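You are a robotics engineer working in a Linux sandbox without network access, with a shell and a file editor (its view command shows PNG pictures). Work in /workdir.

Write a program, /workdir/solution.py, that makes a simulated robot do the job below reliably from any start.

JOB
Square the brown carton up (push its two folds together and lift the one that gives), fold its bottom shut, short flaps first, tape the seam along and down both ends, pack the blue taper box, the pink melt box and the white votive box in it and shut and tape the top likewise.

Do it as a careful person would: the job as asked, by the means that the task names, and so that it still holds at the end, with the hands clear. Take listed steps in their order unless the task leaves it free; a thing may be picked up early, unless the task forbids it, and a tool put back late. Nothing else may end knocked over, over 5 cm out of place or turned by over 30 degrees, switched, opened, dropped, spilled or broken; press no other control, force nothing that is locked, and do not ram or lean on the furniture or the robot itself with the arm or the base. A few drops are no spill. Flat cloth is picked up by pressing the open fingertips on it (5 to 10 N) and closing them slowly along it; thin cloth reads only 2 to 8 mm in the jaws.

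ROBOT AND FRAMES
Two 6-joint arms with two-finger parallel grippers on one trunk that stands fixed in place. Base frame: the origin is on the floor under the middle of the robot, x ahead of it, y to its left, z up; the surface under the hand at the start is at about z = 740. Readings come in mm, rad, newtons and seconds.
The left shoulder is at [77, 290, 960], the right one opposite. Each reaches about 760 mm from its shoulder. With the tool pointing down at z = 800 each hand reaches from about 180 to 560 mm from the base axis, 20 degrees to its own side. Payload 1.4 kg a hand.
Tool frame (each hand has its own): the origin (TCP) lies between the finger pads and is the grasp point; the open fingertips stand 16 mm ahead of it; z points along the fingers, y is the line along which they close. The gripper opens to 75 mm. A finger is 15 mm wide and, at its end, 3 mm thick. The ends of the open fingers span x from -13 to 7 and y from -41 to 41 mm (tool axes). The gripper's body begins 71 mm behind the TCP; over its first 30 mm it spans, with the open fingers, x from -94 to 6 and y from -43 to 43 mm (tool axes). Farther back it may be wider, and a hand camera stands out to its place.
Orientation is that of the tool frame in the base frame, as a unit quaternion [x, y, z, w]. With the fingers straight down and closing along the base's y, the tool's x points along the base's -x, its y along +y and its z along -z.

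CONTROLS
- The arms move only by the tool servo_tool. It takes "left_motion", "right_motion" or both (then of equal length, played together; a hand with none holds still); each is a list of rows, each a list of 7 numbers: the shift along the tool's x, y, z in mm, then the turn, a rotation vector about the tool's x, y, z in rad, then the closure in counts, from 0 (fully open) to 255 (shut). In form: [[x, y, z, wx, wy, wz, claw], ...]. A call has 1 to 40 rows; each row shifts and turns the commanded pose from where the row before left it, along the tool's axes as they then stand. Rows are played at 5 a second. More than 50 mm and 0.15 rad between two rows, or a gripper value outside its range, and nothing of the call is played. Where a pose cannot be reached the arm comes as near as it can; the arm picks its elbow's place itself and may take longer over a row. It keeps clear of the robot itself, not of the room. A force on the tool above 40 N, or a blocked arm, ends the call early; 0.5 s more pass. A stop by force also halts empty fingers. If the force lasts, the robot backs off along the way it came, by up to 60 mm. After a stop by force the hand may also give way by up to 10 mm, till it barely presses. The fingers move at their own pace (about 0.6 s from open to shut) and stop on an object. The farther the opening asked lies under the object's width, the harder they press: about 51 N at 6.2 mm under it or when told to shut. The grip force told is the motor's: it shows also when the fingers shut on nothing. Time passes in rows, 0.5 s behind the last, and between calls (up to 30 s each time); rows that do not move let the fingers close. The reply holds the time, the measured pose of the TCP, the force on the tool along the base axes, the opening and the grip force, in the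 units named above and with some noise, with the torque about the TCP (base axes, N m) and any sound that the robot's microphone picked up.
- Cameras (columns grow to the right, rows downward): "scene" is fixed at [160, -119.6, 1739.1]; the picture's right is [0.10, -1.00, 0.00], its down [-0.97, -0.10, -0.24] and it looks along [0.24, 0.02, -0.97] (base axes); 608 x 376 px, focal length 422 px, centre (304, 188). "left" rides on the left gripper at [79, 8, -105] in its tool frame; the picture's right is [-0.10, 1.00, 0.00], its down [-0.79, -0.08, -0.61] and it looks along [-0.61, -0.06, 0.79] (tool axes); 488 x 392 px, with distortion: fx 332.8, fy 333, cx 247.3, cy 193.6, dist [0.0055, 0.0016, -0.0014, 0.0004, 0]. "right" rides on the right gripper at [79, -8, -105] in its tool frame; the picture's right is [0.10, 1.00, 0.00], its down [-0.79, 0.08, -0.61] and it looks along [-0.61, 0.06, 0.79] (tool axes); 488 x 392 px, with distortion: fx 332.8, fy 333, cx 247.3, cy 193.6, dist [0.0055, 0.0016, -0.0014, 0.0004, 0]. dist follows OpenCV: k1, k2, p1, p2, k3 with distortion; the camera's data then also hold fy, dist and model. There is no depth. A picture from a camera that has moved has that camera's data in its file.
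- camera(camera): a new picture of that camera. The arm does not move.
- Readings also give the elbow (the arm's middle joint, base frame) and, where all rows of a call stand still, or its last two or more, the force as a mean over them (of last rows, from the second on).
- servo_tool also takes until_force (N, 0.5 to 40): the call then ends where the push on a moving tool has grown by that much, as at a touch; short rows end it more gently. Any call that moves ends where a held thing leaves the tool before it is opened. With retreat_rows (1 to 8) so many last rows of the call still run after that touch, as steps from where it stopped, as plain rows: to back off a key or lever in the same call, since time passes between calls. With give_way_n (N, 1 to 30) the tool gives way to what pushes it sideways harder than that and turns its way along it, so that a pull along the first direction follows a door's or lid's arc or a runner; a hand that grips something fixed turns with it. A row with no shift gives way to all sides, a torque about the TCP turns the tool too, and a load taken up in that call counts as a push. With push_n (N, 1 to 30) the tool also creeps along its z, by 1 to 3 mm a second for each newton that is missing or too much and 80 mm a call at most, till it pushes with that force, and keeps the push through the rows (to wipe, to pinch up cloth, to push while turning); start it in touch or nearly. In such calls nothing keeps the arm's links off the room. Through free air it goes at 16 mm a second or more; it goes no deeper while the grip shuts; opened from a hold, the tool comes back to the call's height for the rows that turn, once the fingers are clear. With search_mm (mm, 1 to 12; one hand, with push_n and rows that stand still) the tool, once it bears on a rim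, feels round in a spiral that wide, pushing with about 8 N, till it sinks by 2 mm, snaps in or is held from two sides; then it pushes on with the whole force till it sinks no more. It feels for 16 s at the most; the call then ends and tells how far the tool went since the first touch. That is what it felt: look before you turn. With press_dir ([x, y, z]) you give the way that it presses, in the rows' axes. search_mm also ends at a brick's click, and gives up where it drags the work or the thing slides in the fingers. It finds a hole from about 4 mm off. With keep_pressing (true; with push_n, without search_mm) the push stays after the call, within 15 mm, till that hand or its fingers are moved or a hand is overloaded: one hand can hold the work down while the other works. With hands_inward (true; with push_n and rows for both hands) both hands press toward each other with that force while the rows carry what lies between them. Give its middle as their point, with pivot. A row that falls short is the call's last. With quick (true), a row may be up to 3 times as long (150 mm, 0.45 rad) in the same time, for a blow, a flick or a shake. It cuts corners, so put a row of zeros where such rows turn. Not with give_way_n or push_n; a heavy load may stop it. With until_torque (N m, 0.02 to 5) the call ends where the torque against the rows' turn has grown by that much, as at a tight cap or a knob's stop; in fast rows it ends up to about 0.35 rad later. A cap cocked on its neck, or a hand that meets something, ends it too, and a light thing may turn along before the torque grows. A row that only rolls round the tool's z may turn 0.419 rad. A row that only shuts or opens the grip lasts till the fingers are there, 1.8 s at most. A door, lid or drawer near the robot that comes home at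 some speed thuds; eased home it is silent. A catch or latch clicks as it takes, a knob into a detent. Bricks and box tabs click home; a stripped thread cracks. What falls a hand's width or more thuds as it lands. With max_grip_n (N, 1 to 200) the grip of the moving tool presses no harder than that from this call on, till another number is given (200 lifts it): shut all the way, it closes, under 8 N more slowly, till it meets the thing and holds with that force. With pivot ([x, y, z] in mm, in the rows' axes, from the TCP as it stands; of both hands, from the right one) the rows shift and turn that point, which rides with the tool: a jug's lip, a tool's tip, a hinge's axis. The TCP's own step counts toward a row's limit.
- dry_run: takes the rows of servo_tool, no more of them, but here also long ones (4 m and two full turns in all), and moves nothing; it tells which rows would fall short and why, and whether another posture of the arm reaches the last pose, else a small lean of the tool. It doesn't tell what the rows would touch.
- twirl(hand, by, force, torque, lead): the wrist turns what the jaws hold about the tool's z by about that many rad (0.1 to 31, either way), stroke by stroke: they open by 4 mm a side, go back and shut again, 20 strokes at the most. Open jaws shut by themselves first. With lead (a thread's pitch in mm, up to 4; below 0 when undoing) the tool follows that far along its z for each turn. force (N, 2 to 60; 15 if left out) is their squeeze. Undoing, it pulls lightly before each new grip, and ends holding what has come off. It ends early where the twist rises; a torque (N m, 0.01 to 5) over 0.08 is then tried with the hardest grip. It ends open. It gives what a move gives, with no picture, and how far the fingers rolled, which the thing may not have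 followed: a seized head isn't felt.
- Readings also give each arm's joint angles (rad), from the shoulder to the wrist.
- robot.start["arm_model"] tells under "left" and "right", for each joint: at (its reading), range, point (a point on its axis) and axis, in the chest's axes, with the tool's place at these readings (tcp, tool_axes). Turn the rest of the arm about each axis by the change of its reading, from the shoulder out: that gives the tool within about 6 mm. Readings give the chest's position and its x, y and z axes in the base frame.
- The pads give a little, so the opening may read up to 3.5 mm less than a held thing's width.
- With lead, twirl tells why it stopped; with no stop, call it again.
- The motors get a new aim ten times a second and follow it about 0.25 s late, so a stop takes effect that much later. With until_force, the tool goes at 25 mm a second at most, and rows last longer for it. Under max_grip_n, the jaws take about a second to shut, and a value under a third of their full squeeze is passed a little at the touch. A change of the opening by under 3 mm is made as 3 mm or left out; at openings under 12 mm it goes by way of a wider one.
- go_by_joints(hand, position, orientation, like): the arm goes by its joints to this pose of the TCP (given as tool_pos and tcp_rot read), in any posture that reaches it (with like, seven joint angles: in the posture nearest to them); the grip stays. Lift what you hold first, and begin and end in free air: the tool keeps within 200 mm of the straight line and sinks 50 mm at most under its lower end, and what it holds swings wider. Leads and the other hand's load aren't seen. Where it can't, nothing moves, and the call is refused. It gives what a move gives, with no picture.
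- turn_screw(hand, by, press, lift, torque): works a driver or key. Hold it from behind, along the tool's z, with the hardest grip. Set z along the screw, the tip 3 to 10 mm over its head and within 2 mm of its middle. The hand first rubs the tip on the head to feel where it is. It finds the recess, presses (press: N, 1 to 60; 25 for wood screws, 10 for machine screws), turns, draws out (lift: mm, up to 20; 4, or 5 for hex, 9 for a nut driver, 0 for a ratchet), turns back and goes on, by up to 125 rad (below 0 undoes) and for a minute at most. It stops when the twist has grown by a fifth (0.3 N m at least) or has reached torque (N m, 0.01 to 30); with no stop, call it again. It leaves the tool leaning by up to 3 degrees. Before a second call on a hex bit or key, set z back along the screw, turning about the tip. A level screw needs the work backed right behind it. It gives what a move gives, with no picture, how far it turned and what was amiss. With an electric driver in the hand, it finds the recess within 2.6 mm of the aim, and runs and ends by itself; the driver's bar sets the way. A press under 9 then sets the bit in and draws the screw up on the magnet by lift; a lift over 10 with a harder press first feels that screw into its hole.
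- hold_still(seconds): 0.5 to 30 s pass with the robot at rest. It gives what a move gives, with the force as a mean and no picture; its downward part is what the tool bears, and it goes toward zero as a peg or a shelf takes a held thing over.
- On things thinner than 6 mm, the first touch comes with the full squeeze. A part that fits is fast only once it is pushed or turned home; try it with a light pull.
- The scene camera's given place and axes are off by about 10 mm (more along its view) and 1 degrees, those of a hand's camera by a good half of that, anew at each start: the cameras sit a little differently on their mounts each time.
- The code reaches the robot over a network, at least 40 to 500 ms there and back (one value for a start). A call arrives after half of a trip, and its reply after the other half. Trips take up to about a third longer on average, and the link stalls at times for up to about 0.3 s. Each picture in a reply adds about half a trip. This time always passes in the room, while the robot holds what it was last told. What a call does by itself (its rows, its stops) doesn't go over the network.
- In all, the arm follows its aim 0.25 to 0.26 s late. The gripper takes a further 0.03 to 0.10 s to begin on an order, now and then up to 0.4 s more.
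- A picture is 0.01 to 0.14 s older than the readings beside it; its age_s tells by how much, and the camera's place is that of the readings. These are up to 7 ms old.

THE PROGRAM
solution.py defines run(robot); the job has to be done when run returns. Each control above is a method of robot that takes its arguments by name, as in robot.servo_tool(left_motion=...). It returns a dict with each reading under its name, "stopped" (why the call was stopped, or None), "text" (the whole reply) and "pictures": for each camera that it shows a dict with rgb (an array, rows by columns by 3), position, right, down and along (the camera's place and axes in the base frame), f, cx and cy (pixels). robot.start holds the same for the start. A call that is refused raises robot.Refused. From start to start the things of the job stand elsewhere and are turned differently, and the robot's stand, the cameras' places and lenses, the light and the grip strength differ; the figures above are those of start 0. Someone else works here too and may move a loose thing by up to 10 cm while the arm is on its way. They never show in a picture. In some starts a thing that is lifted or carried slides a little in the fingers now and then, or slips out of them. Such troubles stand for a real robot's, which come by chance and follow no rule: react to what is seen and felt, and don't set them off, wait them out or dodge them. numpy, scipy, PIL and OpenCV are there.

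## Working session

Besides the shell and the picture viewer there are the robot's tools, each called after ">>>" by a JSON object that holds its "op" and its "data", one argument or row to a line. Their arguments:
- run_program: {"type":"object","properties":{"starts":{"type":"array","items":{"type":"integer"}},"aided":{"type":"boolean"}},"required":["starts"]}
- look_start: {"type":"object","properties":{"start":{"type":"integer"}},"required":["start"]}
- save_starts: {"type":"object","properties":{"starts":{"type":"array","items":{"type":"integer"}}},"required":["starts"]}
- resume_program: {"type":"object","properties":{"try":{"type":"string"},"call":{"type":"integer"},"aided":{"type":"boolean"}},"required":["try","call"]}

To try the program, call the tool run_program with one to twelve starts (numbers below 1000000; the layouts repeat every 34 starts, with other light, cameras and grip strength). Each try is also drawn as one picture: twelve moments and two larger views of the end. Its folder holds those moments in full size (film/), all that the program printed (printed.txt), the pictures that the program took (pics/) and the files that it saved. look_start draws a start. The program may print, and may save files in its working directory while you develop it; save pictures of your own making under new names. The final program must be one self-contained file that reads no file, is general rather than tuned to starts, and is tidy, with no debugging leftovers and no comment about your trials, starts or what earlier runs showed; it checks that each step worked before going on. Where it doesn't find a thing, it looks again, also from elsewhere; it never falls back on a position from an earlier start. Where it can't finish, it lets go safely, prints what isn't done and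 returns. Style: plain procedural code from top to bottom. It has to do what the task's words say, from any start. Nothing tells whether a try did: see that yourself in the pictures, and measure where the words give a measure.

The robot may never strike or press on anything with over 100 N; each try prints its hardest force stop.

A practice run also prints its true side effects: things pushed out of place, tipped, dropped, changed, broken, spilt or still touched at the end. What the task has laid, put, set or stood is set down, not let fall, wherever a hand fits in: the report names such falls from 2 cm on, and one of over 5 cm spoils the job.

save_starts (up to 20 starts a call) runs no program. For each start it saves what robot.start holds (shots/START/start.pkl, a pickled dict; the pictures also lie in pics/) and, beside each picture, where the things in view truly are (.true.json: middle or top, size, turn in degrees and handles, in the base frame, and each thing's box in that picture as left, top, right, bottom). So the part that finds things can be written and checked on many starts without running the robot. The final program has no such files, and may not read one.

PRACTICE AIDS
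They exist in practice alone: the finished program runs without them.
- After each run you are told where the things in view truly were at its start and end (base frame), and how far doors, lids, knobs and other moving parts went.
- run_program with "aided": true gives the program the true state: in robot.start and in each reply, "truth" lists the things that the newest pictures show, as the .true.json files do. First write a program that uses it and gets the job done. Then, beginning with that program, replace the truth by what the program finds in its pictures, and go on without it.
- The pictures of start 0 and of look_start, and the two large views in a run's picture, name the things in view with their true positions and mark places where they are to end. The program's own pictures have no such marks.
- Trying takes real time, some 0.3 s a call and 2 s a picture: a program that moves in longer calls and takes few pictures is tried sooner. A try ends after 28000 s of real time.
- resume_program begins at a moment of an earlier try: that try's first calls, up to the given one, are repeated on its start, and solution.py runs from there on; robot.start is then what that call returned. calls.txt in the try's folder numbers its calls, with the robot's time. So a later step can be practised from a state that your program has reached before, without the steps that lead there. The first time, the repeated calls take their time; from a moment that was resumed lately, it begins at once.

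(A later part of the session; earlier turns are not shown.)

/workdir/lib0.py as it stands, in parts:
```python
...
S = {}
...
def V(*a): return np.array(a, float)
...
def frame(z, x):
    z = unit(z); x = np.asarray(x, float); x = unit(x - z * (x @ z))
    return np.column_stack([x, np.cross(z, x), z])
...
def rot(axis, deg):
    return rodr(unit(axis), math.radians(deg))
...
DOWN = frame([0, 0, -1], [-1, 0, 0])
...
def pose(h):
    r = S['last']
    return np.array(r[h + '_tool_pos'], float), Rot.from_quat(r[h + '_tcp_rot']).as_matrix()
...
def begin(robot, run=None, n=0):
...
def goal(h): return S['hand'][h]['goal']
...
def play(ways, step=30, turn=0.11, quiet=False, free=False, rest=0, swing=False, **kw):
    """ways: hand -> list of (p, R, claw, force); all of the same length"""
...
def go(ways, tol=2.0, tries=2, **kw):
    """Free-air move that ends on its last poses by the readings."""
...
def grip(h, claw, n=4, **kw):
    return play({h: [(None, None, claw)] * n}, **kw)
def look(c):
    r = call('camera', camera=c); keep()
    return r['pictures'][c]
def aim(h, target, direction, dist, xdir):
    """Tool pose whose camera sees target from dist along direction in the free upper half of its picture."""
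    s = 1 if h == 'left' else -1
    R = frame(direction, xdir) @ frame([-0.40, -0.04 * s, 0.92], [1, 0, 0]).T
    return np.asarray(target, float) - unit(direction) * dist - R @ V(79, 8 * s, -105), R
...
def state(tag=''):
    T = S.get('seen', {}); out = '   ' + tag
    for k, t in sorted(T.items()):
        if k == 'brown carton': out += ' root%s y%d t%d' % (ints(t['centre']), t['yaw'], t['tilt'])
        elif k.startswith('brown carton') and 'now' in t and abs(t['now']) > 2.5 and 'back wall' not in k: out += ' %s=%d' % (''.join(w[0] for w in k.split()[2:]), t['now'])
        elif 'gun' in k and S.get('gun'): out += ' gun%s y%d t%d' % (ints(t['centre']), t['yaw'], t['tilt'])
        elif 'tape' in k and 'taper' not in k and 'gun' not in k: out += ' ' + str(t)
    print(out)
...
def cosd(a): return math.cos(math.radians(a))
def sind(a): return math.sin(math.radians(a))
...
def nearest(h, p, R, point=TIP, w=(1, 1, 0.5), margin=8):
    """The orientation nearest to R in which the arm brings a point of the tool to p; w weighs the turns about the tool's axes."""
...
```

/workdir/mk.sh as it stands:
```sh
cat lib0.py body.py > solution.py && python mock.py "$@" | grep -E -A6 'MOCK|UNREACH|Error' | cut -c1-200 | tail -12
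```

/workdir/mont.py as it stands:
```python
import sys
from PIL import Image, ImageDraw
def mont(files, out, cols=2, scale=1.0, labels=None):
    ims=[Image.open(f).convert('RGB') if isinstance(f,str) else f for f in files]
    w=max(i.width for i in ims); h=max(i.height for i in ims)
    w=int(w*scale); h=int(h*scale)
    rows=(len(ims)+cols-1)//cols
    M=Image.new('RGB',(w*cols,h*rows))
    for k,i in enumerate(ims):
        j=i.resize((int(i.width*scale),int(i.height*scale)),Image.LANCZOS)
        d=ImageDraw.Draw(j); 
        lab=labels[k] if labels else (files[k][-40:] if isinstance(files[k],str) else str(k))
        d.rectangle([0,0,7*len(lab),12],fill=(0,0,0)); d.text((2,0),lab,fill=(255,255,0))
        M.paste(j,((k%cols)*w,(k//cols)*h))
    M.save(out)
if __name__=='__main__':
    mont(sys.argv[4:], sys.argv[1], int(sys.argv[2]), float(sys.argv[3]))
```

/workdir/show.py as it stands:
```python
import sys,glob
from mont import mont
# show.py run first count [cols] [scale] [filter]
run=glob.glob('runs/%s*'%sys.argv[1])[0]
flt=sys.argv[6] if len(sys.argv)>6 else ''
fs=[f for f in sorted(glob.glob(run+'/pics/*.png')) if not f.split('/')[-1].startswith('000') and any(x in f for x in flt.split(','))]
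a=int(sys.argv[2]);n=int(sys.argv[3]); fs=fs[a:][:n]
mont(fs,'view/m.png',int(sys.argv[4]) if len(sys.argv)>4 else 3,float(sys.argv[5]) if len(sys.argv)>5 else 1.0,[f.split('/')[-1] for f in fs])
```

```bash
cd /workdir && cp body.py body_flaps.py && cat > body.py <<'EOF'
def gunframe():
    t = S['truth']['green tape gun']; G = rot(Z, t['yaw'])
    return V(*t['centre']) + G @ V(141, -52, 0), G
def hold(tau, cam, L=195):
    return V(-L, 35, 0), frame(V(sind(tau), 0, -cosd(tau)), cam * V(cosd(tau), 0, sind(tau)))
def onto(o, G, H, back=0):
    R = G @ H[1]
    return o + G @ H[0] - R[:, 2] * back, R
def inuse(P, s, al):
    u = -(s * cosd(al) + Z * sind(al)); v = -s * sind(al) + Z * cosd(al)
    return P, np.column_stack([u, v, np.cross(u, v)])
def run(robot):
    begin(robot); S['gun'] = 1
    go({'left': [(V(300, 330, 1060), rot(Y, -20) @ DOWN)], 'right': [aim('right', V(460, -470, 770), -Z, 330, -X)]}, swing=True, tries=0)
    look('right'); look('scene')
    if 'green tape gun' not in S['truth']: S['truth']['green tape gun'] = dict(centre=[462, -443, 769], yaw=6, tilt=0)
    print(S['truth']['green tape gun'])
    o, G = gunframe(); H = hold(0, -1, 205)
    go({'right': [(*onto(o, G, H, 70), 60)]}); look('right'); go({'right': [onto(o, G, H)]}); grip('right', 255)
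    p, R = onto(o, G, H); T = rot(Z, 62); p2 = p + V(0, -25, 0)
    play({'right': [(p + Z * 20, R), (p2 + Z * 20, T @ R)]}, rest=1); look('scene'); state('up')
    play({'right': [(p2, T @ R)]}, rest=1, step=10); grip('right', 60); go({'right': [(p2 + Z * 110, T @ R)]}, tries=0); look('right'); look('scene'); state('down')
    o, G = gunframe(); H = hold(30, 1)
    p, R = onto(o, G, H, 110)
    go({'right': [(p, R)]}, swing=True); look('right'); go({'right': [onto(o, G, H)]}); grip('right', 255); look('right')
    p, R = onto(o, G, H); play({'right': [(p + Z * 60, R)]}, rest=2); look('right'); look('scene'); state('up')
    s = rot(Z, 130) @ X; P = V(480, -150, 752 + 12.5)
    S['hand']['right']['load'] = (4, H[1].T @ (V(-110, 50, 0) - H[0]))
    go({'right': [onto(*inuse(P + Z * 60, s, 80), H)]}, swing=True); look('right'); look('scene'); state('hang')
    go({'left': [aim('left', P + Z * 40, V(0.45, -0.75, -0.5), 280, -Z)]}, swing=True, tries=0); look('left')
EOF
sh mk.sh 18
```

```text
UNREACHABLE end right [ 490.5 -466.6  972. ] [-39.8  -4.3 -91.6] e 154 [-16.4  56.5  30.3  77.7  99.1 -15.8]
h]) for h in hs}
                                                    ~~~~~^^^^^^^^^^^^^^^^^^^^^^
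  File "/workdir/solution.py", line 47, in solve
    print('UNREACHABLE end', h, p, R[:, 2] * 100, 'e %.0f' % e, np.degrees(q)); raise RuntimeError('unreachable')
                                                                                ^^^^^^^^^^^^^^^^^^^^^^^^^^^^^^^^^
RuntimeError: unreachable
```

```bash
cd /workdir && sed -i "s/'right': \[aim('right', V(460, -470, 770), -Z, 330, -X)\]/'right': [(V(330, -450, 930), DOWN)]/" body.py && sh mk.sh 18
```

```text
UNREACHABLE end right [ 355.4 -471.3  864.3] [ 49.7   5.2 -86.6] e 52 [-46.7   4.4 141.   15.3  66.5 116.9]
h]) for h in hs}
                                                    ~~~~~^^^^^^^^^^^^^^^^^^^^^^
  File "/workdir/solution.py", line 47, in solve
    print('UNREACHABLE end', h, p, R[:, 2] * 100, 'e %.0f' % e, np.degrees(q)); raise RuntimeError('unreachable')
                                                                                ^^^^^^^^^^^^^^^^^^^^^^^^^^^^^^^^^
RuntimeError: unreachable
```

```bash
cd /workdir && python - <<'EOF'
s=open('body.py').read()
s=s.replace("    o, G = gunframe(); H = hold(30, 1)\n","    G = T @ G; o = p2 - G @ H[0]; print('pred', o, 'truth', gunframe()[0]); H = hold(30, 1)\n")
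open('body.py','w').write(s)
EOF
sh mk.sh 18
```

```text
MOCK OK, time 42
```

>>> {"op": "run_program", "data": {
  "starts": [18],
  "aided": true
}}

```text
start 18: the program ran to its end; ended at 59 s after 36 calls; force stops 0; side effects: tape gun is still touched; picture: runs/034_start18/film.png
truly, at the start (base frame, mm): brown carton middle [428.0, -55.0, 742.0], turned -90.0 degrees; blue taper box middle [398.0, 200.0, 753.0], turned 2.0 degrees; brown carton inside top [383.0, -55.0, 818.0], turned -90.0 degrees; pink melt box middle [396.0, 118.0, 757.0], turned 5.0 degrees; white votive box middle [628.0, 174.0, 760.0], turned -110.0 degrees; purple wax rosette middle [398.0, 336.0, 766.0], turned 132.0 degrees; teal wax rosette middle [458.0, 336.0, 766.0], turned -154.0 degrees; brown carton front bottom flap middle [339.0, -55.0, 742.0], turned to 0.0 degrees (shut 90.0, open 0.0); brown carton left bottom flap middle [343.0, -25.0, 748.0], turned to 0.0 degrees (shut 90.0, open 0.0); pink wax bloom middle [398.0, 394.0, 766.0], turned 95.0 degrees; brown carton back bottom flap middle [339.0, -205.0, 751.0], turned to 0.0 degrees (shut 90.0, open 0.0); plant board middle [458.0, 365.0, 750.0], turned -90.0 degrees; tall wax cactus middle [518.0, 365.0, 782.0], turned -117.0 degrees; brown carton left wall middle [428.0, -25.0, 748.0], turned to 2.0 degrees (shut 90.0, open 0.0); brown carton back wall middle [428.0, -205.0, 751.0], turned to 178.0 degrees (shut 90.0, open 0.0); brown carton left top flap middle [513.0, -25.0, 748.0], turned to 0.0 degrees (shut 90.0, open 0.0)
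truly, at the end (base frame, mm): blue taper box middle [398.0, 200.0, 753.0], turned 2.0 degrees; white votive box middle [628.0, 174.0, 760.0], turned -110.0 degrees; green tape gun middle [502.0, -175.0, 964.0], turned -8.0 degrees; brown carton left wall middle [427.0, -25.0, 748.0], turned to 2.0 degrees (shut 90.0, open 0.0); brown carton left bottom flap middle [343.0, -25.0, 748.0], turned to 0.0 degrees (shut 90.0, open 0.0); brown carton front bottom flap middle [339.0, -55.0, 742.0], turned to 0.0 degrees (shut 90.0, open 0.0); brown carton left top flap middle [512.0, -24.0, 748.0], turned to 0.0 degrees (shut 90.0, open 0.0); brown carton front top flap middle [516.0, -54.0, 742.0], turned to 0.0 degrees (shut 90.0, open 0.0); brown carton back wall middle [428.0, -205.0, 751.0], turned to 178.0 degrees (shut 90.0, open 0.0); brown carton back bottom flap middle [339.0, -205.0, 751.0], turned to 0.0 degrees (shut 90.0, open 0.0); brown carton back top flap middle [517.0, -204.0, 751.0], turned to 0.0 degrees (shut 90.0, open 0.0); carton leaflet middle [817.0, -130.0, 873.0], turned -90.0 degrees; purple wax rosette middle [398.0, 336.0, 766.0], turned 132.0 degrees; teal wax rosette middle [458.0, 336.0, 766.0], turned -154.0 degrees
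truly, parts that move: brown carton front bottom flap turns from 90 (shut) to 0 (open) degrees: 0 at the start, 0 to 0 on the way, 0 at the end; brown carton left bottom flap turns from 90 (shut) to 0 (open) degrees: 0 at the start, 0 to 0 on the way, 0 at the end; brown carton back bottom flap turns from 90 (shut) to 0 (open) degrees: 0 at the start, 0 to 0 on the way, 0 at the end; brown carton left wall turns from 90 (shut) to 0 (open) degrees: 2 at the start, 2 to 2 on the way, 2 at the end; brown carton back wall turns from 90 (shut) to 0 (open) degrees: 178 at the start, 178 to 178 on the way, 178 at the end; brown carton left top flap turns from 90 (shut) to 0 (open) degrees: 0 at the start, 0 to 0 on the way, 0 at the end; brown carton back top flap turns from 90 (shut) to 0 (open) degrees: 0 at the start, 0 to 0 on the way, 0 at the end; brown carton right bottom flap turns from 90 (shut) to 0 (open) degrees: -0 at the start, -0 to -0 on the way, -0 at the end
{'name': 'green tape gun', 'centre': [462.0, -443.0, 769.0], 'size': [307.0, 125.0, 58.0], 'yaw': 6.0, 'tilt': 0, 'foot_top_z': [740.0, 798.0], 'handles': [[370.0, -470.0, 769.0]]}
#11 R (400,-467,769) e(-2,0,-1) r(0,0,0) F(-5,3,2) w22 
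#12 R (400,-492,789) e(-7,2,-17) r(0,2,0) F(4,-2,-5) w22 
   up root(428,-55,742) y-90 t0 gun(404,-421,773) y63 t4
#14 R (400,-492,769) e(-6,1,0) r(0,2,0) F(0,0,6) w22 
#15 R (400,-492,769) e(0,-1,-1) r(0,1,0) F(0,-1,3) w58 
   down root(428,-55,742) y-90 t0 gun(407,-423,769) y62 t0
pred [ 509.4 -314.6  769. ] truth [ 519.1 -322.9  769. ]
#25 R (404,-482,769) e(-3,2,-2) r(0,0,0) F(0,-1,2) w52 
#27 R (404,-482,829) e(-3,-10,-21) r(-4,2,1) F(1,0,-6) w52 
   up root(428,-55,742) y-90 t0 gun(406,-435,803) y61 t4
   hang root(428,-55,742) y-90 t0 gun(502,-176,962) y-12 t91
```

```bash
cd /workdir && python show.py 034 0 12 3 0.85; ls runs/034_start18/pics/*.png; cat runs/034_start18/calls.txt | cut -c1-100 | tail -22
```

```text
runs/034_start18/pics/000_left.png
runs/034_start18/pics/000_right.png
runs/034_start18/pics/000_scene.png
runs/034_start18/pics/002_right.png
runs/034_start18/pics/003_scene.png
runs/034_start18/pics/007_right.png
runs/034_start18/pics/015_scene.png
runs/034_start18/pics/020_right.png
runs/034_start18/pics/021_scene.png
runs/034_start18/pics/025_right.png
runs/034_start18/pics/031_right.png
runs/034_start18/pics/033_right.png
runs/034_start18/pics/034_scene.png
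runs/034_start18/pics/039_right.png
runs/034_start18/pics/040_scene.png
runs/034_start18/pics/042_left.png
15 22.8 s servo_tool
16 24.8 s servo_tool
17 25.2 s camera
18 25.6 s camera
19 32.8 s servo_tool
20 34.0 s servo_tool
21 34.3 s camera
22 36.3 s servo_tool
23 37.6 s servo_tool
24 38.8 s servo_tool
25 40.6 s servo_tool
26 40.9 s camera
27 42.7 s servo_tool
28 43.0 s camera
29 43.5 s camera
30 50.1 s servo_tool
31 51.4 s servo_tool
32 52.8 s servo_tool
33 53.1 s camera
34 53.6 s camera
35 58.0 s servo_tool
36 58.3 s camera
```

View /workdir/view/m.png

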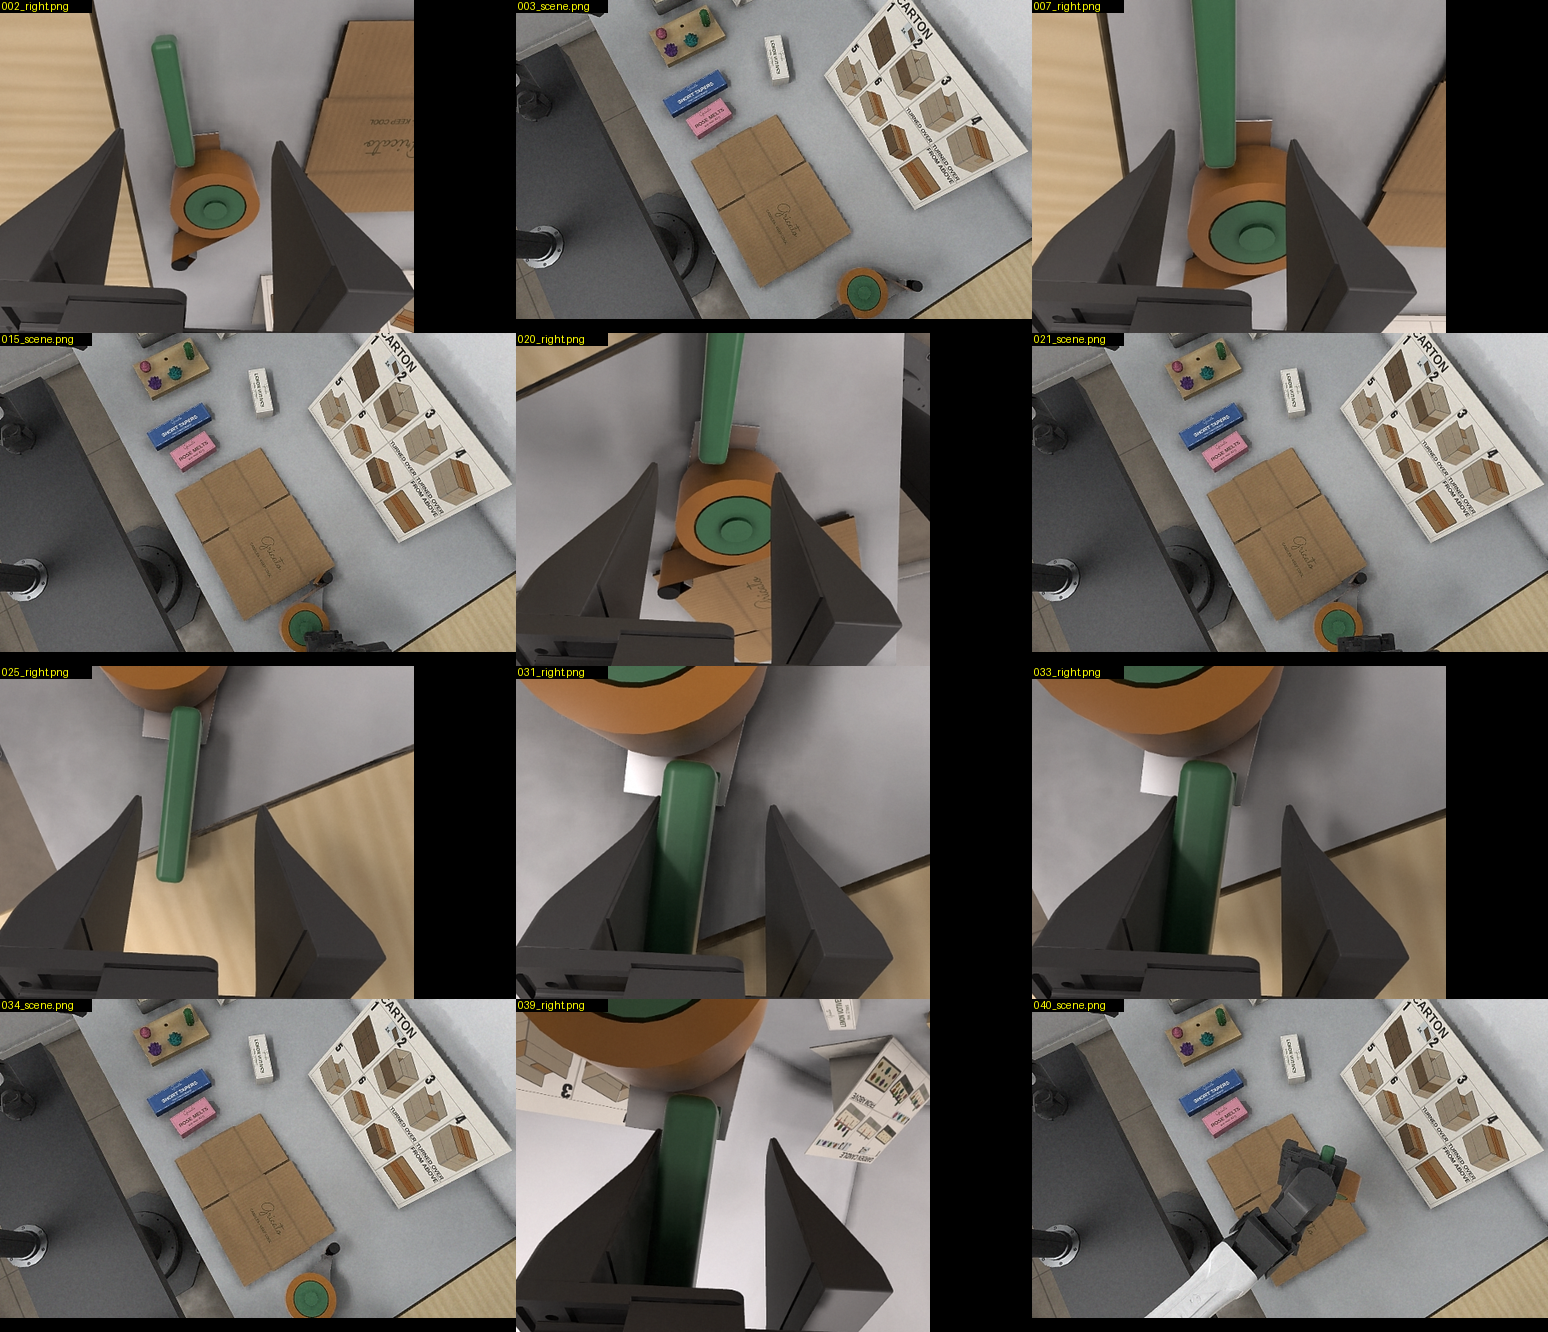

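```bash
cd /workdir && python mont.py view/m.png 2 1.5 runs/034_start18/pics/042_left.png runs/034_start18/pics/033_right.png
```

```text
(no output)
```

View /workdir/view/m.png

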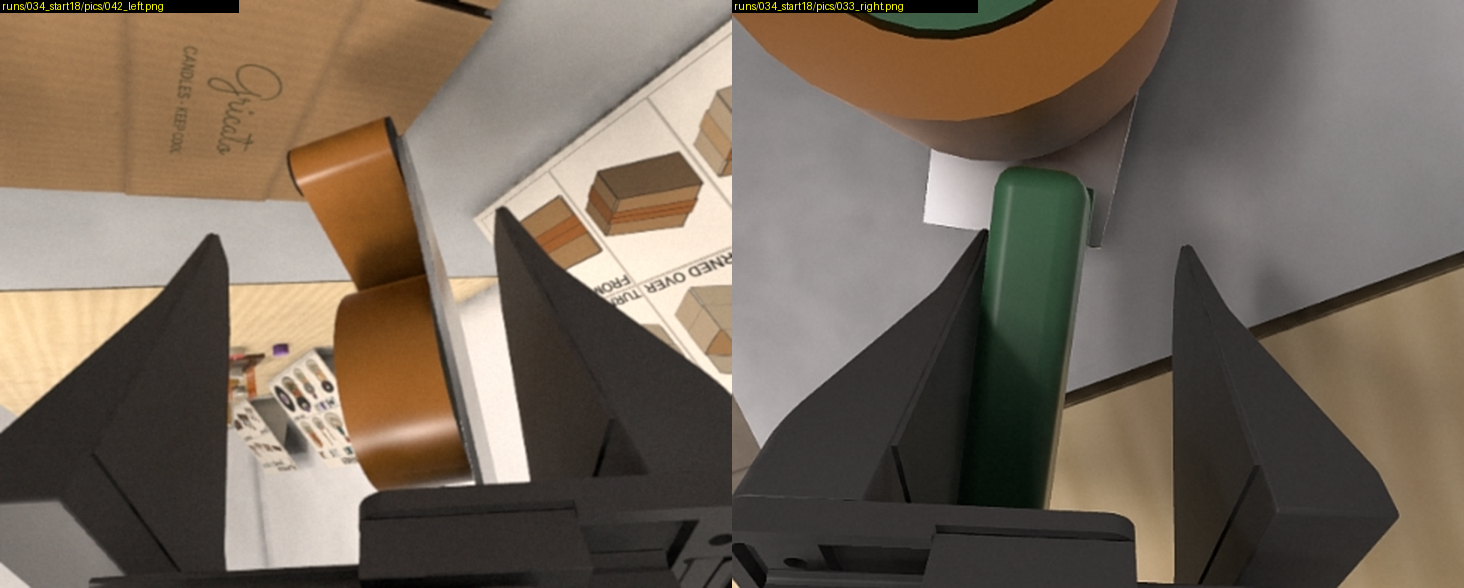

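```bash
cd /workdir && cp body.py body_gun.py && python - <<'EOF'
s=open('body.py').read()
s=s[:s.index('def run(robot)')]+'''
def run(robot):
    begin(robot, '034_start18', 36); S['gun'] = 1
    H = hold(30, 1); s = rot(Z, 130) @ X; P = V(480, -150, 752 + 12.5)
    p, R = pose('right'); c = p + R @ V(-50, 0, -40)
    home = goal('left')
    go({'left': [aim('left', c, V(0.35, -0.9, -0.1), 260, -Z)]}, swing=True, tries=0); look('left')
    go({'left': [aim('left', P + s * 50 + Z * 20, V(0.2, -0.75, -0.6), 300, V(-1, 0, -0.5))]}, swing=True, tries=0); look('left')
    def at(d, z, al=80, f=0):
        p, R = onto(*inuse(P + s * d + Z * z, s, al), H)
        return p, R, None, (-Z * f, H[1].T @ -H[0])
    go({'right': [at(0, 15)]}); look('left'); state('above')
    play({'right': [at(0, 0, f=3), at(0, 0, f=10)]}, step=5, rest=2, free=True); look('left'); state('press')
    play({'right': [at(50, 0, f=10)]}, step=5, rest=2); look('left'); state('drag')
    play({'right': [at(100, 0, f=10)]}, step=5, rest=2); look('left'); look('scene'); state('drag')
    print([k for k in S['seen']])
'''
open('body.py','w').write(s)
EOF
sh mk.sh 034 36
```

```text
MOCK OK, time 19
```

>>> {"op": "resume_program", "data": {
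  "try": "runs/034_start18",
  "call": 36,
  "aided": true
}}

```text
start 18: the program ran to its end; ended at 81 s after 15 calls; force stops 0; side effects: tape gun is still touched; picture: runs/035_start18/film.png
truly, at the start (base frame, mm): brown carton middle [428.0, -55.0, 742.0], turned -90.0 degrees; blue taper box middle [398.0, 200.0, 753.0], turned 2.0 degrees; brown carton inside top [383.0, -55.0, 818.0], turned -90.0 degrees; pink melt box middle [396.0, 118.0, 757.0], turned 5.0 degrees; white votive box middle [628.0, 174.0, 760.0], turned -110.0 degrees; purple wax rosette middle [398.0, 336.0, 766.0], turned 132.0 degrees; teal wax rosette middle [458.0, 336.0, 766.0], turned -154.0 degrees; brown carton front bottom flap middle [339.0, -55.0, 742.0], turned to 0.0 degrees (shut 90.0, open 0.0); brown carton left bottom flap middle [343.0, -25.0, 748.0], turned to 0.0 degrees (shut 90.0, open 0.0); pink wax bloom middle [398.0, 394.0, 766.0], turned 95.0 degrees; brown carton back bottom flap middle [339.0, -205.0, 751.0], turned to 0.0 degrees (shut 90.0, open 0.0); plant board middle [458.0, 365.0, 750.0], turned -90.0 degrees; tall wax cactus middle [518.0, 365.0, 782.0], turned -117.0 degrees; brown carton left wall middle [428.0, -25.0, 748.0], turned to 2.0 degrees (shut 90.0, open 0.0); brown carton back wall middle [428.0, -205.0, 751.0], turned to 178.0 degrees (shut 90.0, open 0.0); brown carton left top flap middle [513.0, -25.0, 748.0], turned to 0.0 degrees (shut 90.0, open 0.0)
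truly, at the end (base frame, mm): brown carton middle [428.0, -55.0, 742.0], turned -90.0 degrees; blue taper box middle [398.0, 200.0, 753.0], turned 2.0 degrees; brown carton inside top [383.0, -55.0, 818.0], turned -90.0 degrees; pink melt box middle [396.0, 118.0, 757.0], turned 5.0 degrees; white votive box middle [628.0, 174.0, 760.0], turned -110.0 degrees; green tape gun middle [447.0, -103.0, 908.0], turned -18.0 degrees; brown carton left wall middle [427.0, -24.0, 748.0], turned to 2.0 degrees (shut 90.0, open 0.0); brown carton left top flap middle [512.0, -24.0, 748.0], turned to 0.0 degrees (shut 90.0, open 0.0); brown carton left bottom flap middle [342.0, -25.0, 748.0], turned to 0.0 degrees (shut 90.0, open 0.0); brown carton front top flap middle [516.0, -54.0, 742.0], turned to 0.1 degrees (shut 90.0, open 0.0); brown carton front bottom flap middle [339.0, -55.0, 742.0], turned to 0.0 degrees (shut 90.0, open 0.0); brown carton back wall middle [428.0, -205.0, 751.0], turned to 178.0 degrees (shut 90.0, open 0.0); brown carton back bottom flap middle [339.0, -205.0, 751.0], turned to 0.0 degrees (shut 90.0, open 0.0); brown carton back top flap middle [517.0, -204.0, 751.0], turned to 0.0 degrees (shut 90.0, open 0.0); teal wax rosette middle [458.0, 336.0, 766.0], turned -154.0 degrees; purple wax rosette middle [398.0, 336.0, 766.0], turned 132.0 degrees
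truly, parts that move: brown carton front bottom flap turns from 90 (shut) to 0 (open) degrees: 0 at the start, 0 to 0 on the way, 0 at the end; brown carton left bottom flap turns from 90 (shut) to 0 (open) degrees: 0 at the start, 0 to 0 on the way, 0 at the end; brown carton back bottom flap turns from 90 (shut) to 0 (open) degrees: 0 at the start, 0 to 0 on the way, 0 at the end; brown carton left wall turns from 90 (shut) to 0 (open) degrees: 2 at the start, 2 to 2 on the way, 2 at the end; brown carton back wall turns from 90 (shut) to 0 (open) degrees: 178 at the start, 178 to 178 on the way, 178 at the end; brown carton left top flap turns from 90 (shut) to 0 (open) degrees: 0 at the start, 0 to 0 on the way, 0 at the end; brown carton back top flap turns from 90 (shut) to 0 (open) degrees: 0 at the start, 0 to 0 on the way, 0 at the end; brown carton front top flap turns from 90 (shut) to 0 (open) degrees: 0 at the start, 0 to 0.1 on the way, 0.1 at the end
   above root(428,-55,742) y-90 t0 gun(499,-175,918) y-2 t91
#45 R (480,-150,963) e(-1,-1,-1) r(0,1,0) F(-1,0,11) w52 
   press root(428,-55,742) y-90 t0 gun(501,-175,907) y3 t91
#47 R (448,-112,963) e(7,-4,2) r(-1,-1,-1) F(4,-1,8) w52 
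   drag root(428,-55,742) y-90 t0 gun(479,-145,909) y-27 t91
#49 R (416,-74,963) e(5,0,2) r(0,-1,0) F(4,0,6) w52 
   drag root(428,-55,742) y-90 t0 gun(447,-103,908) y-18 t92
['brown carton', 'blue taper box', 'brown carton inside', 'pink melt box', 'white votive box', 'green tape gun', 'brown carton left wall', 'brown carton left top flap', 'brown carton left bottom flap', 'brown carton front top flap', 'brown carton front bottom flap', 'brown carton back wall', 'brown carton back bottom flap', 'brown carton back top flap', 'teal wax rosette', 'purple wax rosette']
```

```bash
cd /workdir && python show.py 035 -7 7 4 0.8
```

```text
(no output)
```

View /workdir/view/m.png

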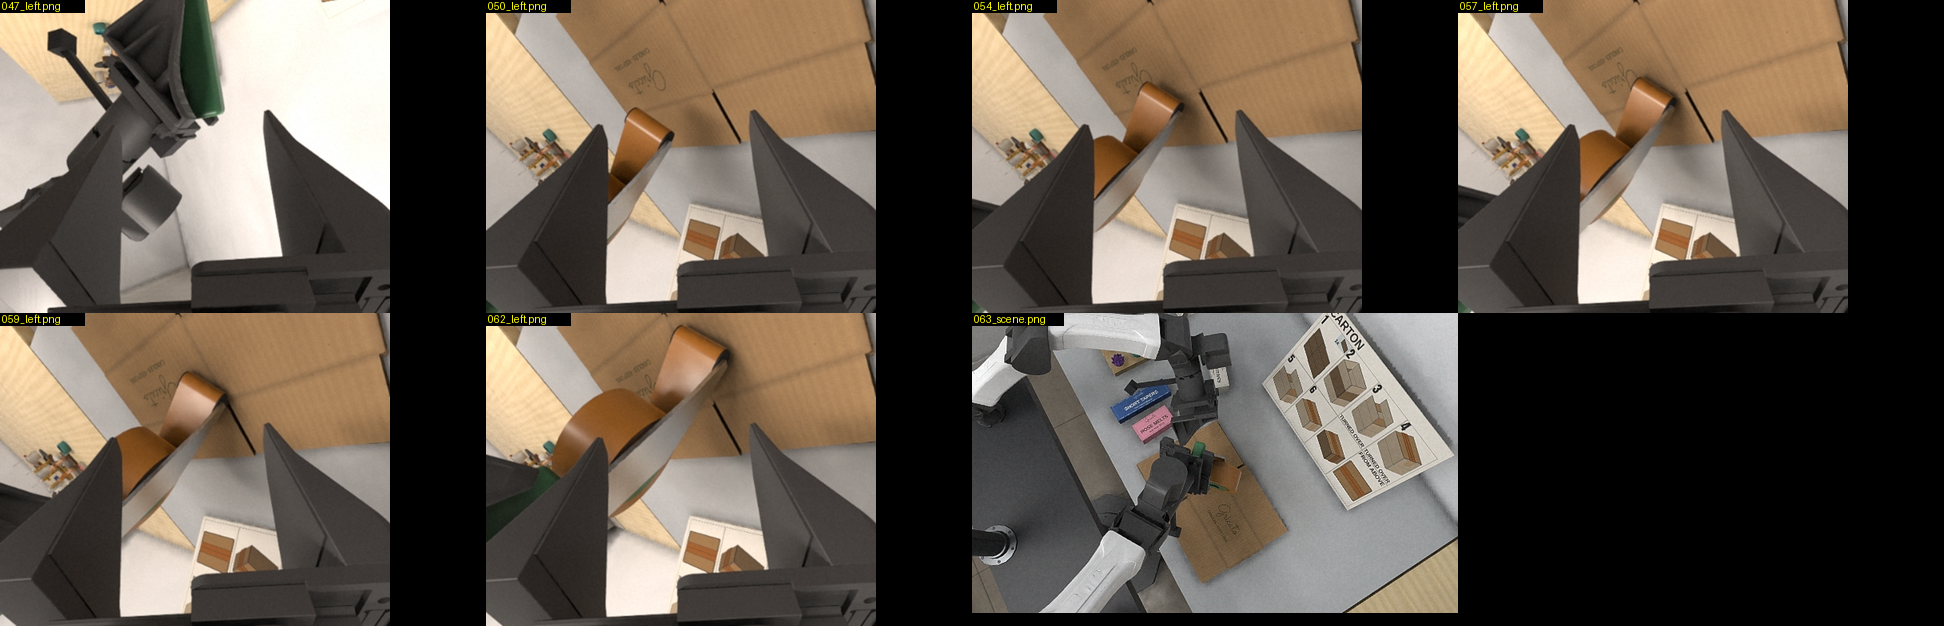

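```bash
cd /workdir && python - <<'EOF'
from PIL import Image
from mont import mont
P='runs/035_start18/pics/'
ims=[Image.open(P+'047_left.png').crop((40,0,320,260)).rotate(180),Image.open(P+'057_left.png').crop((100,50,380,310)).rotate(180),Image.open(P+'062_left.png').crop((120,0,400,260)).rotate(180)]
mont(ims,'view/m.png',3,2.2)
EOF
```

```text
(no output)
```

View /workdir/view/m.png

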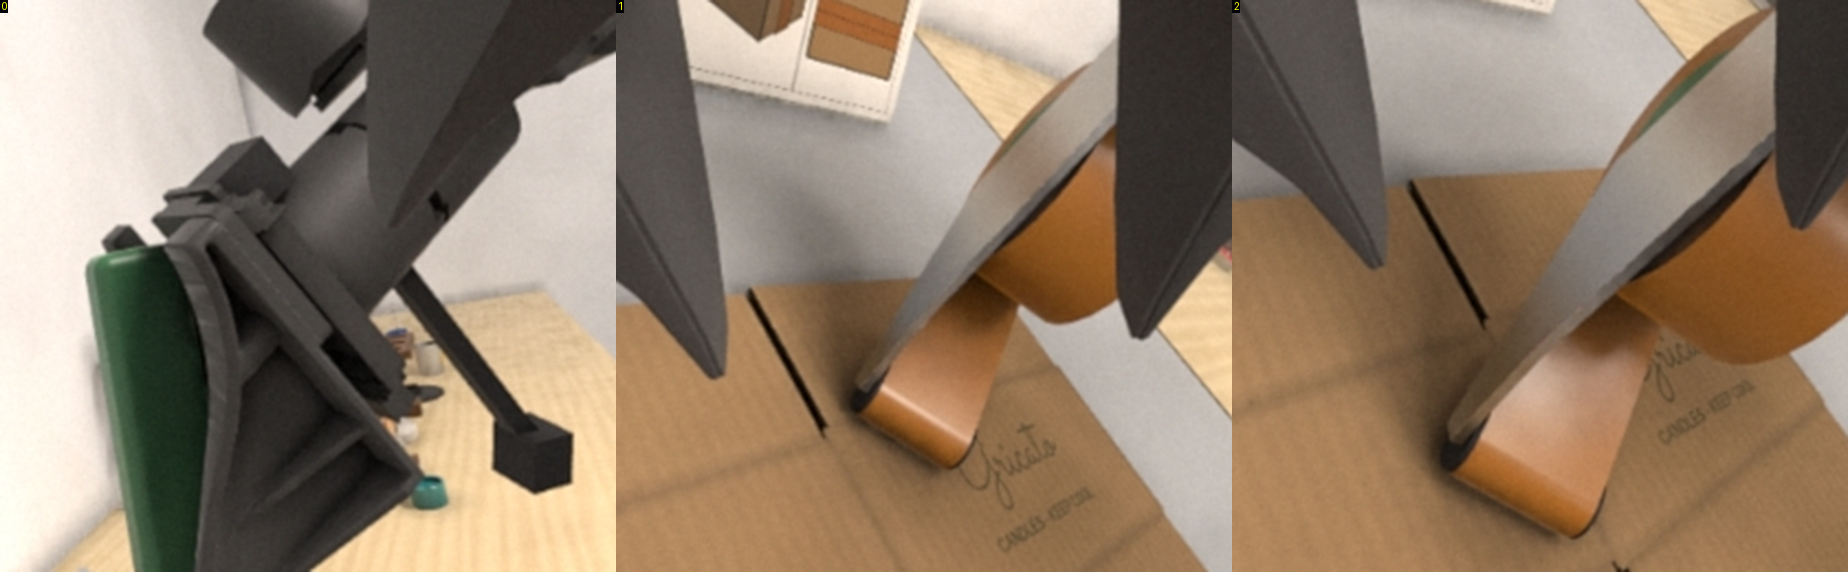

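View /workdir/view/card.png

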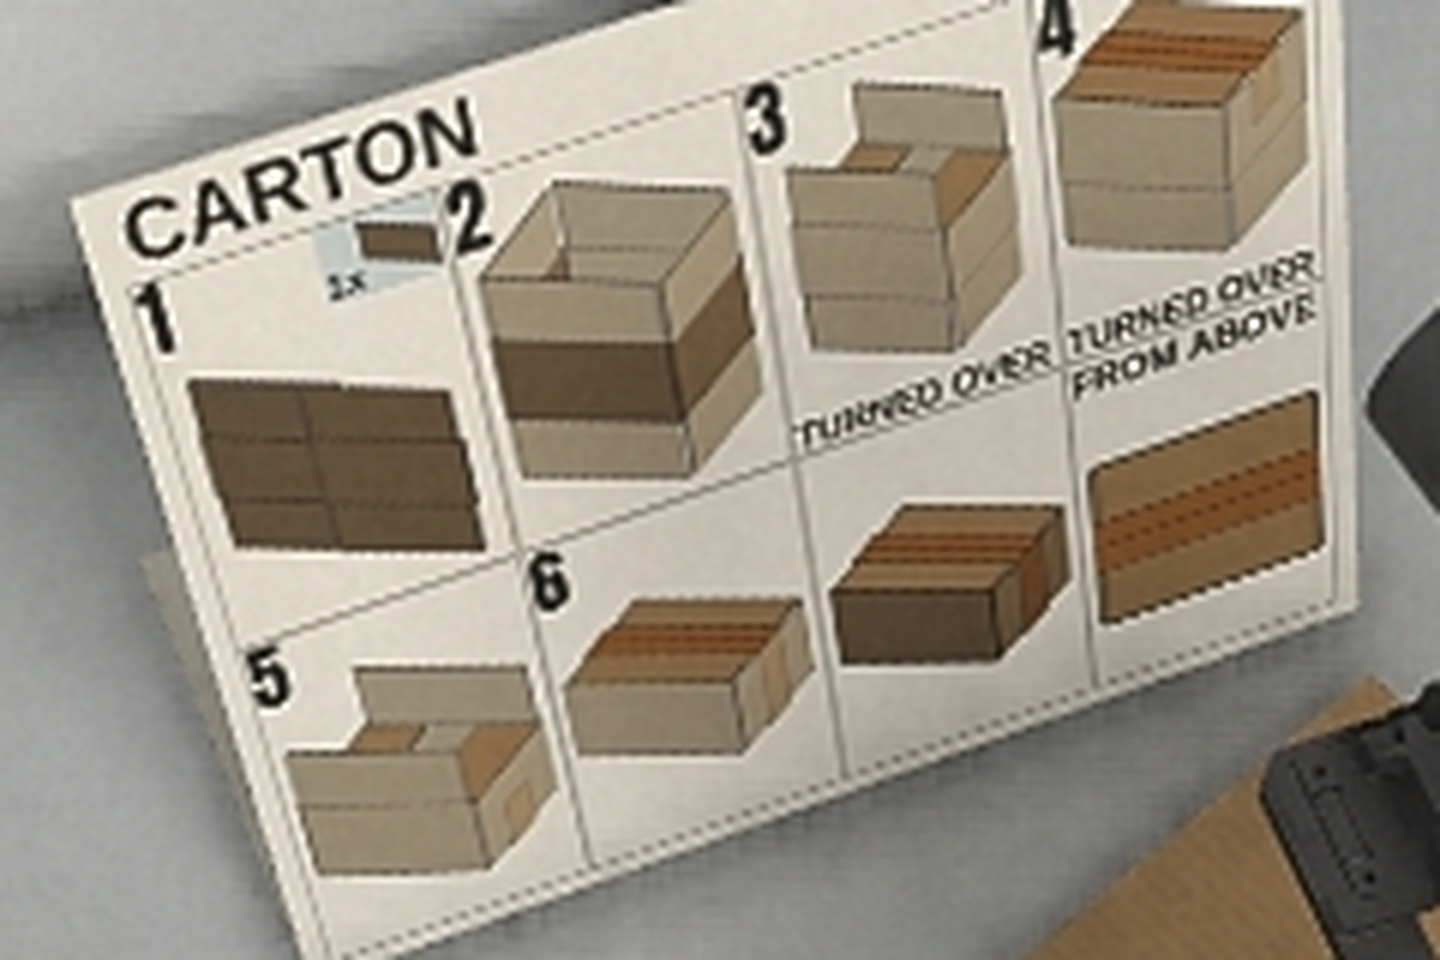

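```bash
cd /workdir && python - <<'EOF'
s=open('body_gun.py').read()
s=s[:s.index('def run(robot)')]+'''
def run(robot):
    begin(robot, '035_start18', 51); S['gun'] = 1
    H = hold(30, 1); s = rot(Z, 130) @ X; P = V(480, -150, 752 + 12.5)
    def at(d, z, al=80, f=0):
        p, R = onto(*inuse(P + s * d + Z * z, s, al), H)
        return p, R, None, (-Z * f, H[1].T @ -H[0])
    play({'right': [at(130, 0, 40, f=10)]}, step=8, rest=2); look('scene'); look('left'); state('drag')
    for z in (15, 40, 80):
        play({'right': [at(130, z, 40)]}, step=5, rest=2); look('scene'); look('left'); state('lift')
'''
open('body.py','w').write(s)
EOF
sh mk.sh 035 51
```

```text
MOCK OK, time 12
```

>>> {"op": "resume_program", "data": {
  "try": "runs/035_start18",
  "call": 51,
  "aided": true
}}

```text
start 18: the program ran to its end; ended at 97 s after 12 calls; force stops 0; side effects: tape gun is still touched; picture: runs/036_start18/film.png
truly, at the start (base frame, mm): brown carton middle [428.0, -55.0, 742.0], turned -90.0 degrees; blue taper box middle [398.0, 200.0, 753.0], turned 2.0 degrees; brown carton inside top [383.0, -55.0, 818.0], turned -90.0 degrees; pink melt box middle [396.0, 118.0, 757.0], turned 5.0 degrees; white votive box middle [628.0, 174.0, 760.0], turned -110.0 degrees; purple wax rosette middle [398.0, 336.0, 766.0], turned 132.0 degrees; teal wax rosette middle [458.0, 336.0, 766.0], turned -154.0 degrees; brown carton front bottom flap middle [339.0, -55.0, 742.0], turned to 0.0 degrees (shut 90.0, open 0.0); brown carton left bottom flap middle [343.0, -25.0, 748.0], turned to 0.0 degrees (shut 90.0, open 0.0); pink wax bloom middle [398.0, 394.0, 766.0], turned 95.0 degrees; brown carton back bottom flap middle [339.0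, -205.0, 751.0], turned to 0.0 degrees (shut 90.0, open 0.0); plant board middle [458.0, 365.0, 750.0], turned -90.0 degrees; tall wax cactus middle [518.0, 365.0, 782.0], turned -117.0 degrees; brown carton left wall middle [428.0, -25.0, 748.0], turned to 2.0 degrees (shut 90.0, open 0.0); brown carton back wall middle [428.0, -205.0, 751.0], turned to 178.0 degrees (shut 90.0, open 0.0); brown carton left top flap middle [513.0, -25.0, 748.0], turned to 0.0 degrees (shut 90.0, open 0.0)
truly, at the end (base frame, mm): brown carton middle [428.0, -55.0, 742.0], turned -90.0 degrees; blue taper box middle [398.0, 200.0, 753.0], turned 2.0 degrees; brown carton inside top [383.0, -55.0, 818.0], turned -90.0 degrees; pink melt box middle [396.0, 118.0, 757.0], turned 5.0 degrees; white votive box middle [628.0, 174.0, 760.0], turned -110.0 degrees; green tape gun middle [362.0, -3.0, 960.0], turned -49.0 degrees; brown carton left wall middle [427.0, -24.0, 748.0], turned to 2.0 degrees (shut 90.0, open 0.0); brown carton left top flap middle [512.0, -24.0, 748.0], turned to 0.0 degrees (shut 90.0, open 0.0); brown carton left bottom flap middle [342.0, -25.0, 748.0], turned to 0.0 degrees (shut 90.0, open 0.0); brown carton front top flap middle [516.0, -54.0, 742.0], turned to 0.1 degrees (shut 90.0, open 0.0); brown carton front bottom flap middle [339.0, -55.0, 742.0], turned to 0.0 degrees (shut 90.0, open 0.0); brown carton back wall middle [428.0, -205.0, 751.0], turned to 178.0 degrees (shut 90.0, open 0.0); brown carton back top flap middle [517.0, -204.0, 751.0], turned to 0.0 degrees (shut 90.0, open 0.0); brown carton back bottom flap middle [339.0, -205.0, 751.0], turned to 0.0 degrees (shut 90.0, open 0.0); teal wax rosette middle [458.0, 336.0, 766.0],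 turned -154.0 degrees; purple wax rosette middle [398.0, 336.0, 766.0], turned 132.0 degrees
truly, parts that move: brown carton front bottom flap turns from 90 (shut) to 0 (open) degrees: 0 at the start, 0 to 0 on the way, 0 at the end; brown carton left bottom flap turns from 90 (shut) to 0 (open) degrees: 0 at the start, 0 to 0 on the way, 0 at the end; brown carton back bottom flap turns from 90 (shut) to 0 (open) degrees: 0 at the start, 0 to 0 on the way, 0 at the end; brown carton left wall turns from 90 (shut) to 0 (open) degrees: 2 at the start, 2 to 2 on the way, 2 at the end; brown carton back wall turns from 90 (shut) to 0 (open) degrees: 178 at the start, 178 to 178 on the way, 178 at the end; brown carton left top flap turns from 90 (shut) to 0 (open) degrees: 0 at the start, 0 to 0 on the way, 0 at the end; brown carton front top flap turns from 90 (shut) to 0 (open) degrees: 0 at the start, 0 to 0.1 on the way, 0.1 at the end; brown carton back top flap turns from 90 (shut) to 0 (open) degrees: 0 at the start, 0 to 0 on the way, 0 at the end
#52 R (315,47,917) e(3,2,3) r(0,-1,0) F(0,-3,8) w53 
   drag root(428,-55,742) y-90 t0 gun(368,-2,897) y-47 t89
#55 R (315,47,932) e(2,-3,-9) r(-3,-1,0) F(1,0,-8) w52 
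   lift root(428,-55,742) y-90 t0 gun(364,-5,897) y-49 t86
#58 R (315,47,957) e(2,-4,-10) r(-3,0,0) F(1,-1,-9) w52 
   lift root(428,-55,742) y-90 t0 gun(363,-5,920) y-49 t86
#61 R (315,47,997) e(1,-3,-10) r(-3,0,0) F(1,0,-8) w52 
   lift root(428,-55,742) y-90 t0 gun(362,-3,960) y-49 t86
```

```bash
cd /workdir && python show.py 036 -8 8 4 0.8
```

```text
(no output)
```

View /workdir/view/m.png

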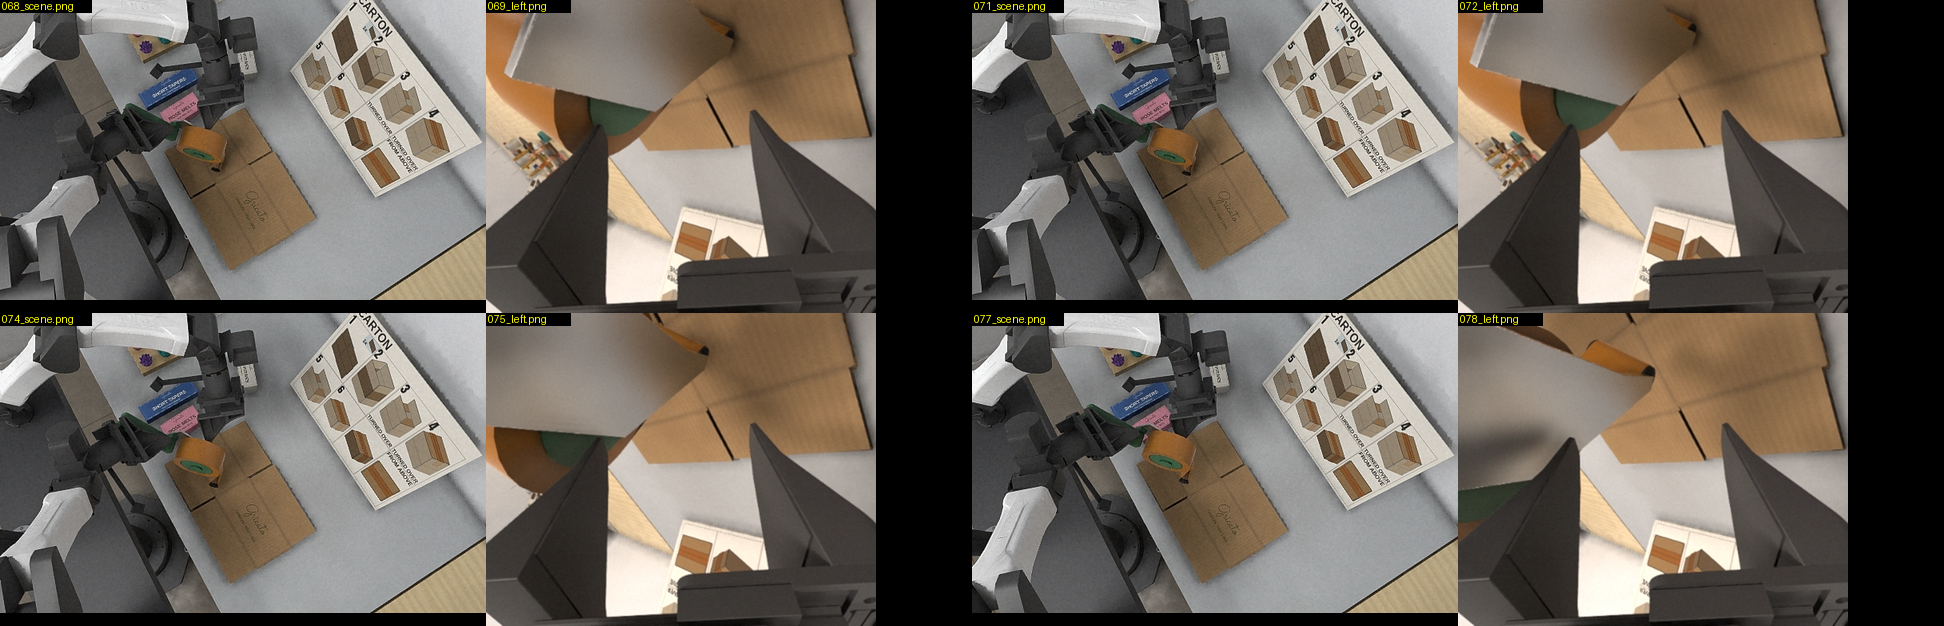

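```bash
cd /workdir && python - <<'EOF'
s=open('body_gun.py').read()
s=s[:s.index('def run(robot)')]+'''
def run(robot):
    begin(robot, '034_start18', 2); S['gun'] = 1
    o, G = V(607.7, -480, 769), rot(Z, 6)
    for d, x, dist in ((V(0.6, -0.1, -0.8), -X, 200), (V(0.3, -0.7, -0.65), V(-0.5, 0.5, -1), 200), (V(0.6, 0.6, -0.55), V(-0.5, -0.5, -1), 200), (V(0.2, 0.0, -1), -X, 200)):
        p, R = aim('right', o, d, dist, x); R2 = nearest('right', p + R @ V(79, -8, -105), R, point=V(79, -8, -105)); p = p + (R - R2) @ V(79, -8, -105)
        print(p)
        go({'right': [(p + Z * 50, R2, 0)]}, swing=True, tries=0); go({'right': [(p + Z * max(0, 835 - p[2]), R2, 0)]}, tries=0); look('right')
        go({'right': [(p + Z * 50, R2, 0)]}, tries=0)
'''
open('body.py','w').write(s)
EOF
sh mk.sh 034 2
```

```text
UNREACHABLE end right [ 593.1 -461.8  898.6] [ 28.2 -17.4 -94.4] e 16 [-13.6  75.6   3.1  82.4  95.9 -19.6]
h]) for h in hs}
                                                    ~~~~~^^^^^^^^^^^^^^^^^^^^^^
  File "/workdir/solution.py", line 47, in solve
    print('UNREACHABLE end', h, p, R[:, 2] * 100, 'e %.0f' % e, np.degrees(q)); raise RuntimeError('unreachable')
                                                                                ^^^^^^^^^^^^^^^^^^^^^^^^^^^^^^^^^
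RuntimeError: unreachable
```

```bash
cd /workdir && python - <<'EOF'
s=open('body_gun.py').read()
s=s[:s.index('def run(robot)')]+'''
def run(robot):
    begin(robot, '034_start18', 18); S['gun'] = 1
    o = V(510, -328, 775)
    for R in (DOWN, rot(Y, -35) @ DOWN, rot(Z, -90) @ rot(Y, -30) @ DOWN, rot(Z, 90) @ rot(Y, -20) @ DOWN):
        p = o - R @ V(30, 0, 60); R = nearest('right', p, R, point=V(0, 0, 0)); p = o - R @ V(30, 0, 60); p[2] = max(p[2], 835)
        go({'right': [(p + Z * 40, R, 0)]}, swing=True, tries=0); go({'right': [(p, R, 0)]}, tries=0); look('right')
        go({'right': [(p + Z * 40, R, 0)]}, tries=0)
'''
open('body.py','w').write(s)
EOF
sh mk.sh 034 18
```

```text
UNREACHABLE end right [ 538.4 -327.9  875.8] [   2.6   -0.1 -100. ] e 5 [-3.  75.   8.4 86.9 90.  -3.1]
h]) for h in hs}
                                                    ~~~~~^^^^^^^^^^^^^^^^^^^^^^
  File "/workdir/solution.py", line 47, in solve
    print('UNREACHABLE end', h, p, R[:, 2] * 100, 'e %.0f' % e, np.degrees(q)); raise RuntimeError('unreachable')
                                                                                ^^^^^^^^^^^^^^^^^^^^^^^^^^^^^^^^^
RuntimeError: unreachable
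```

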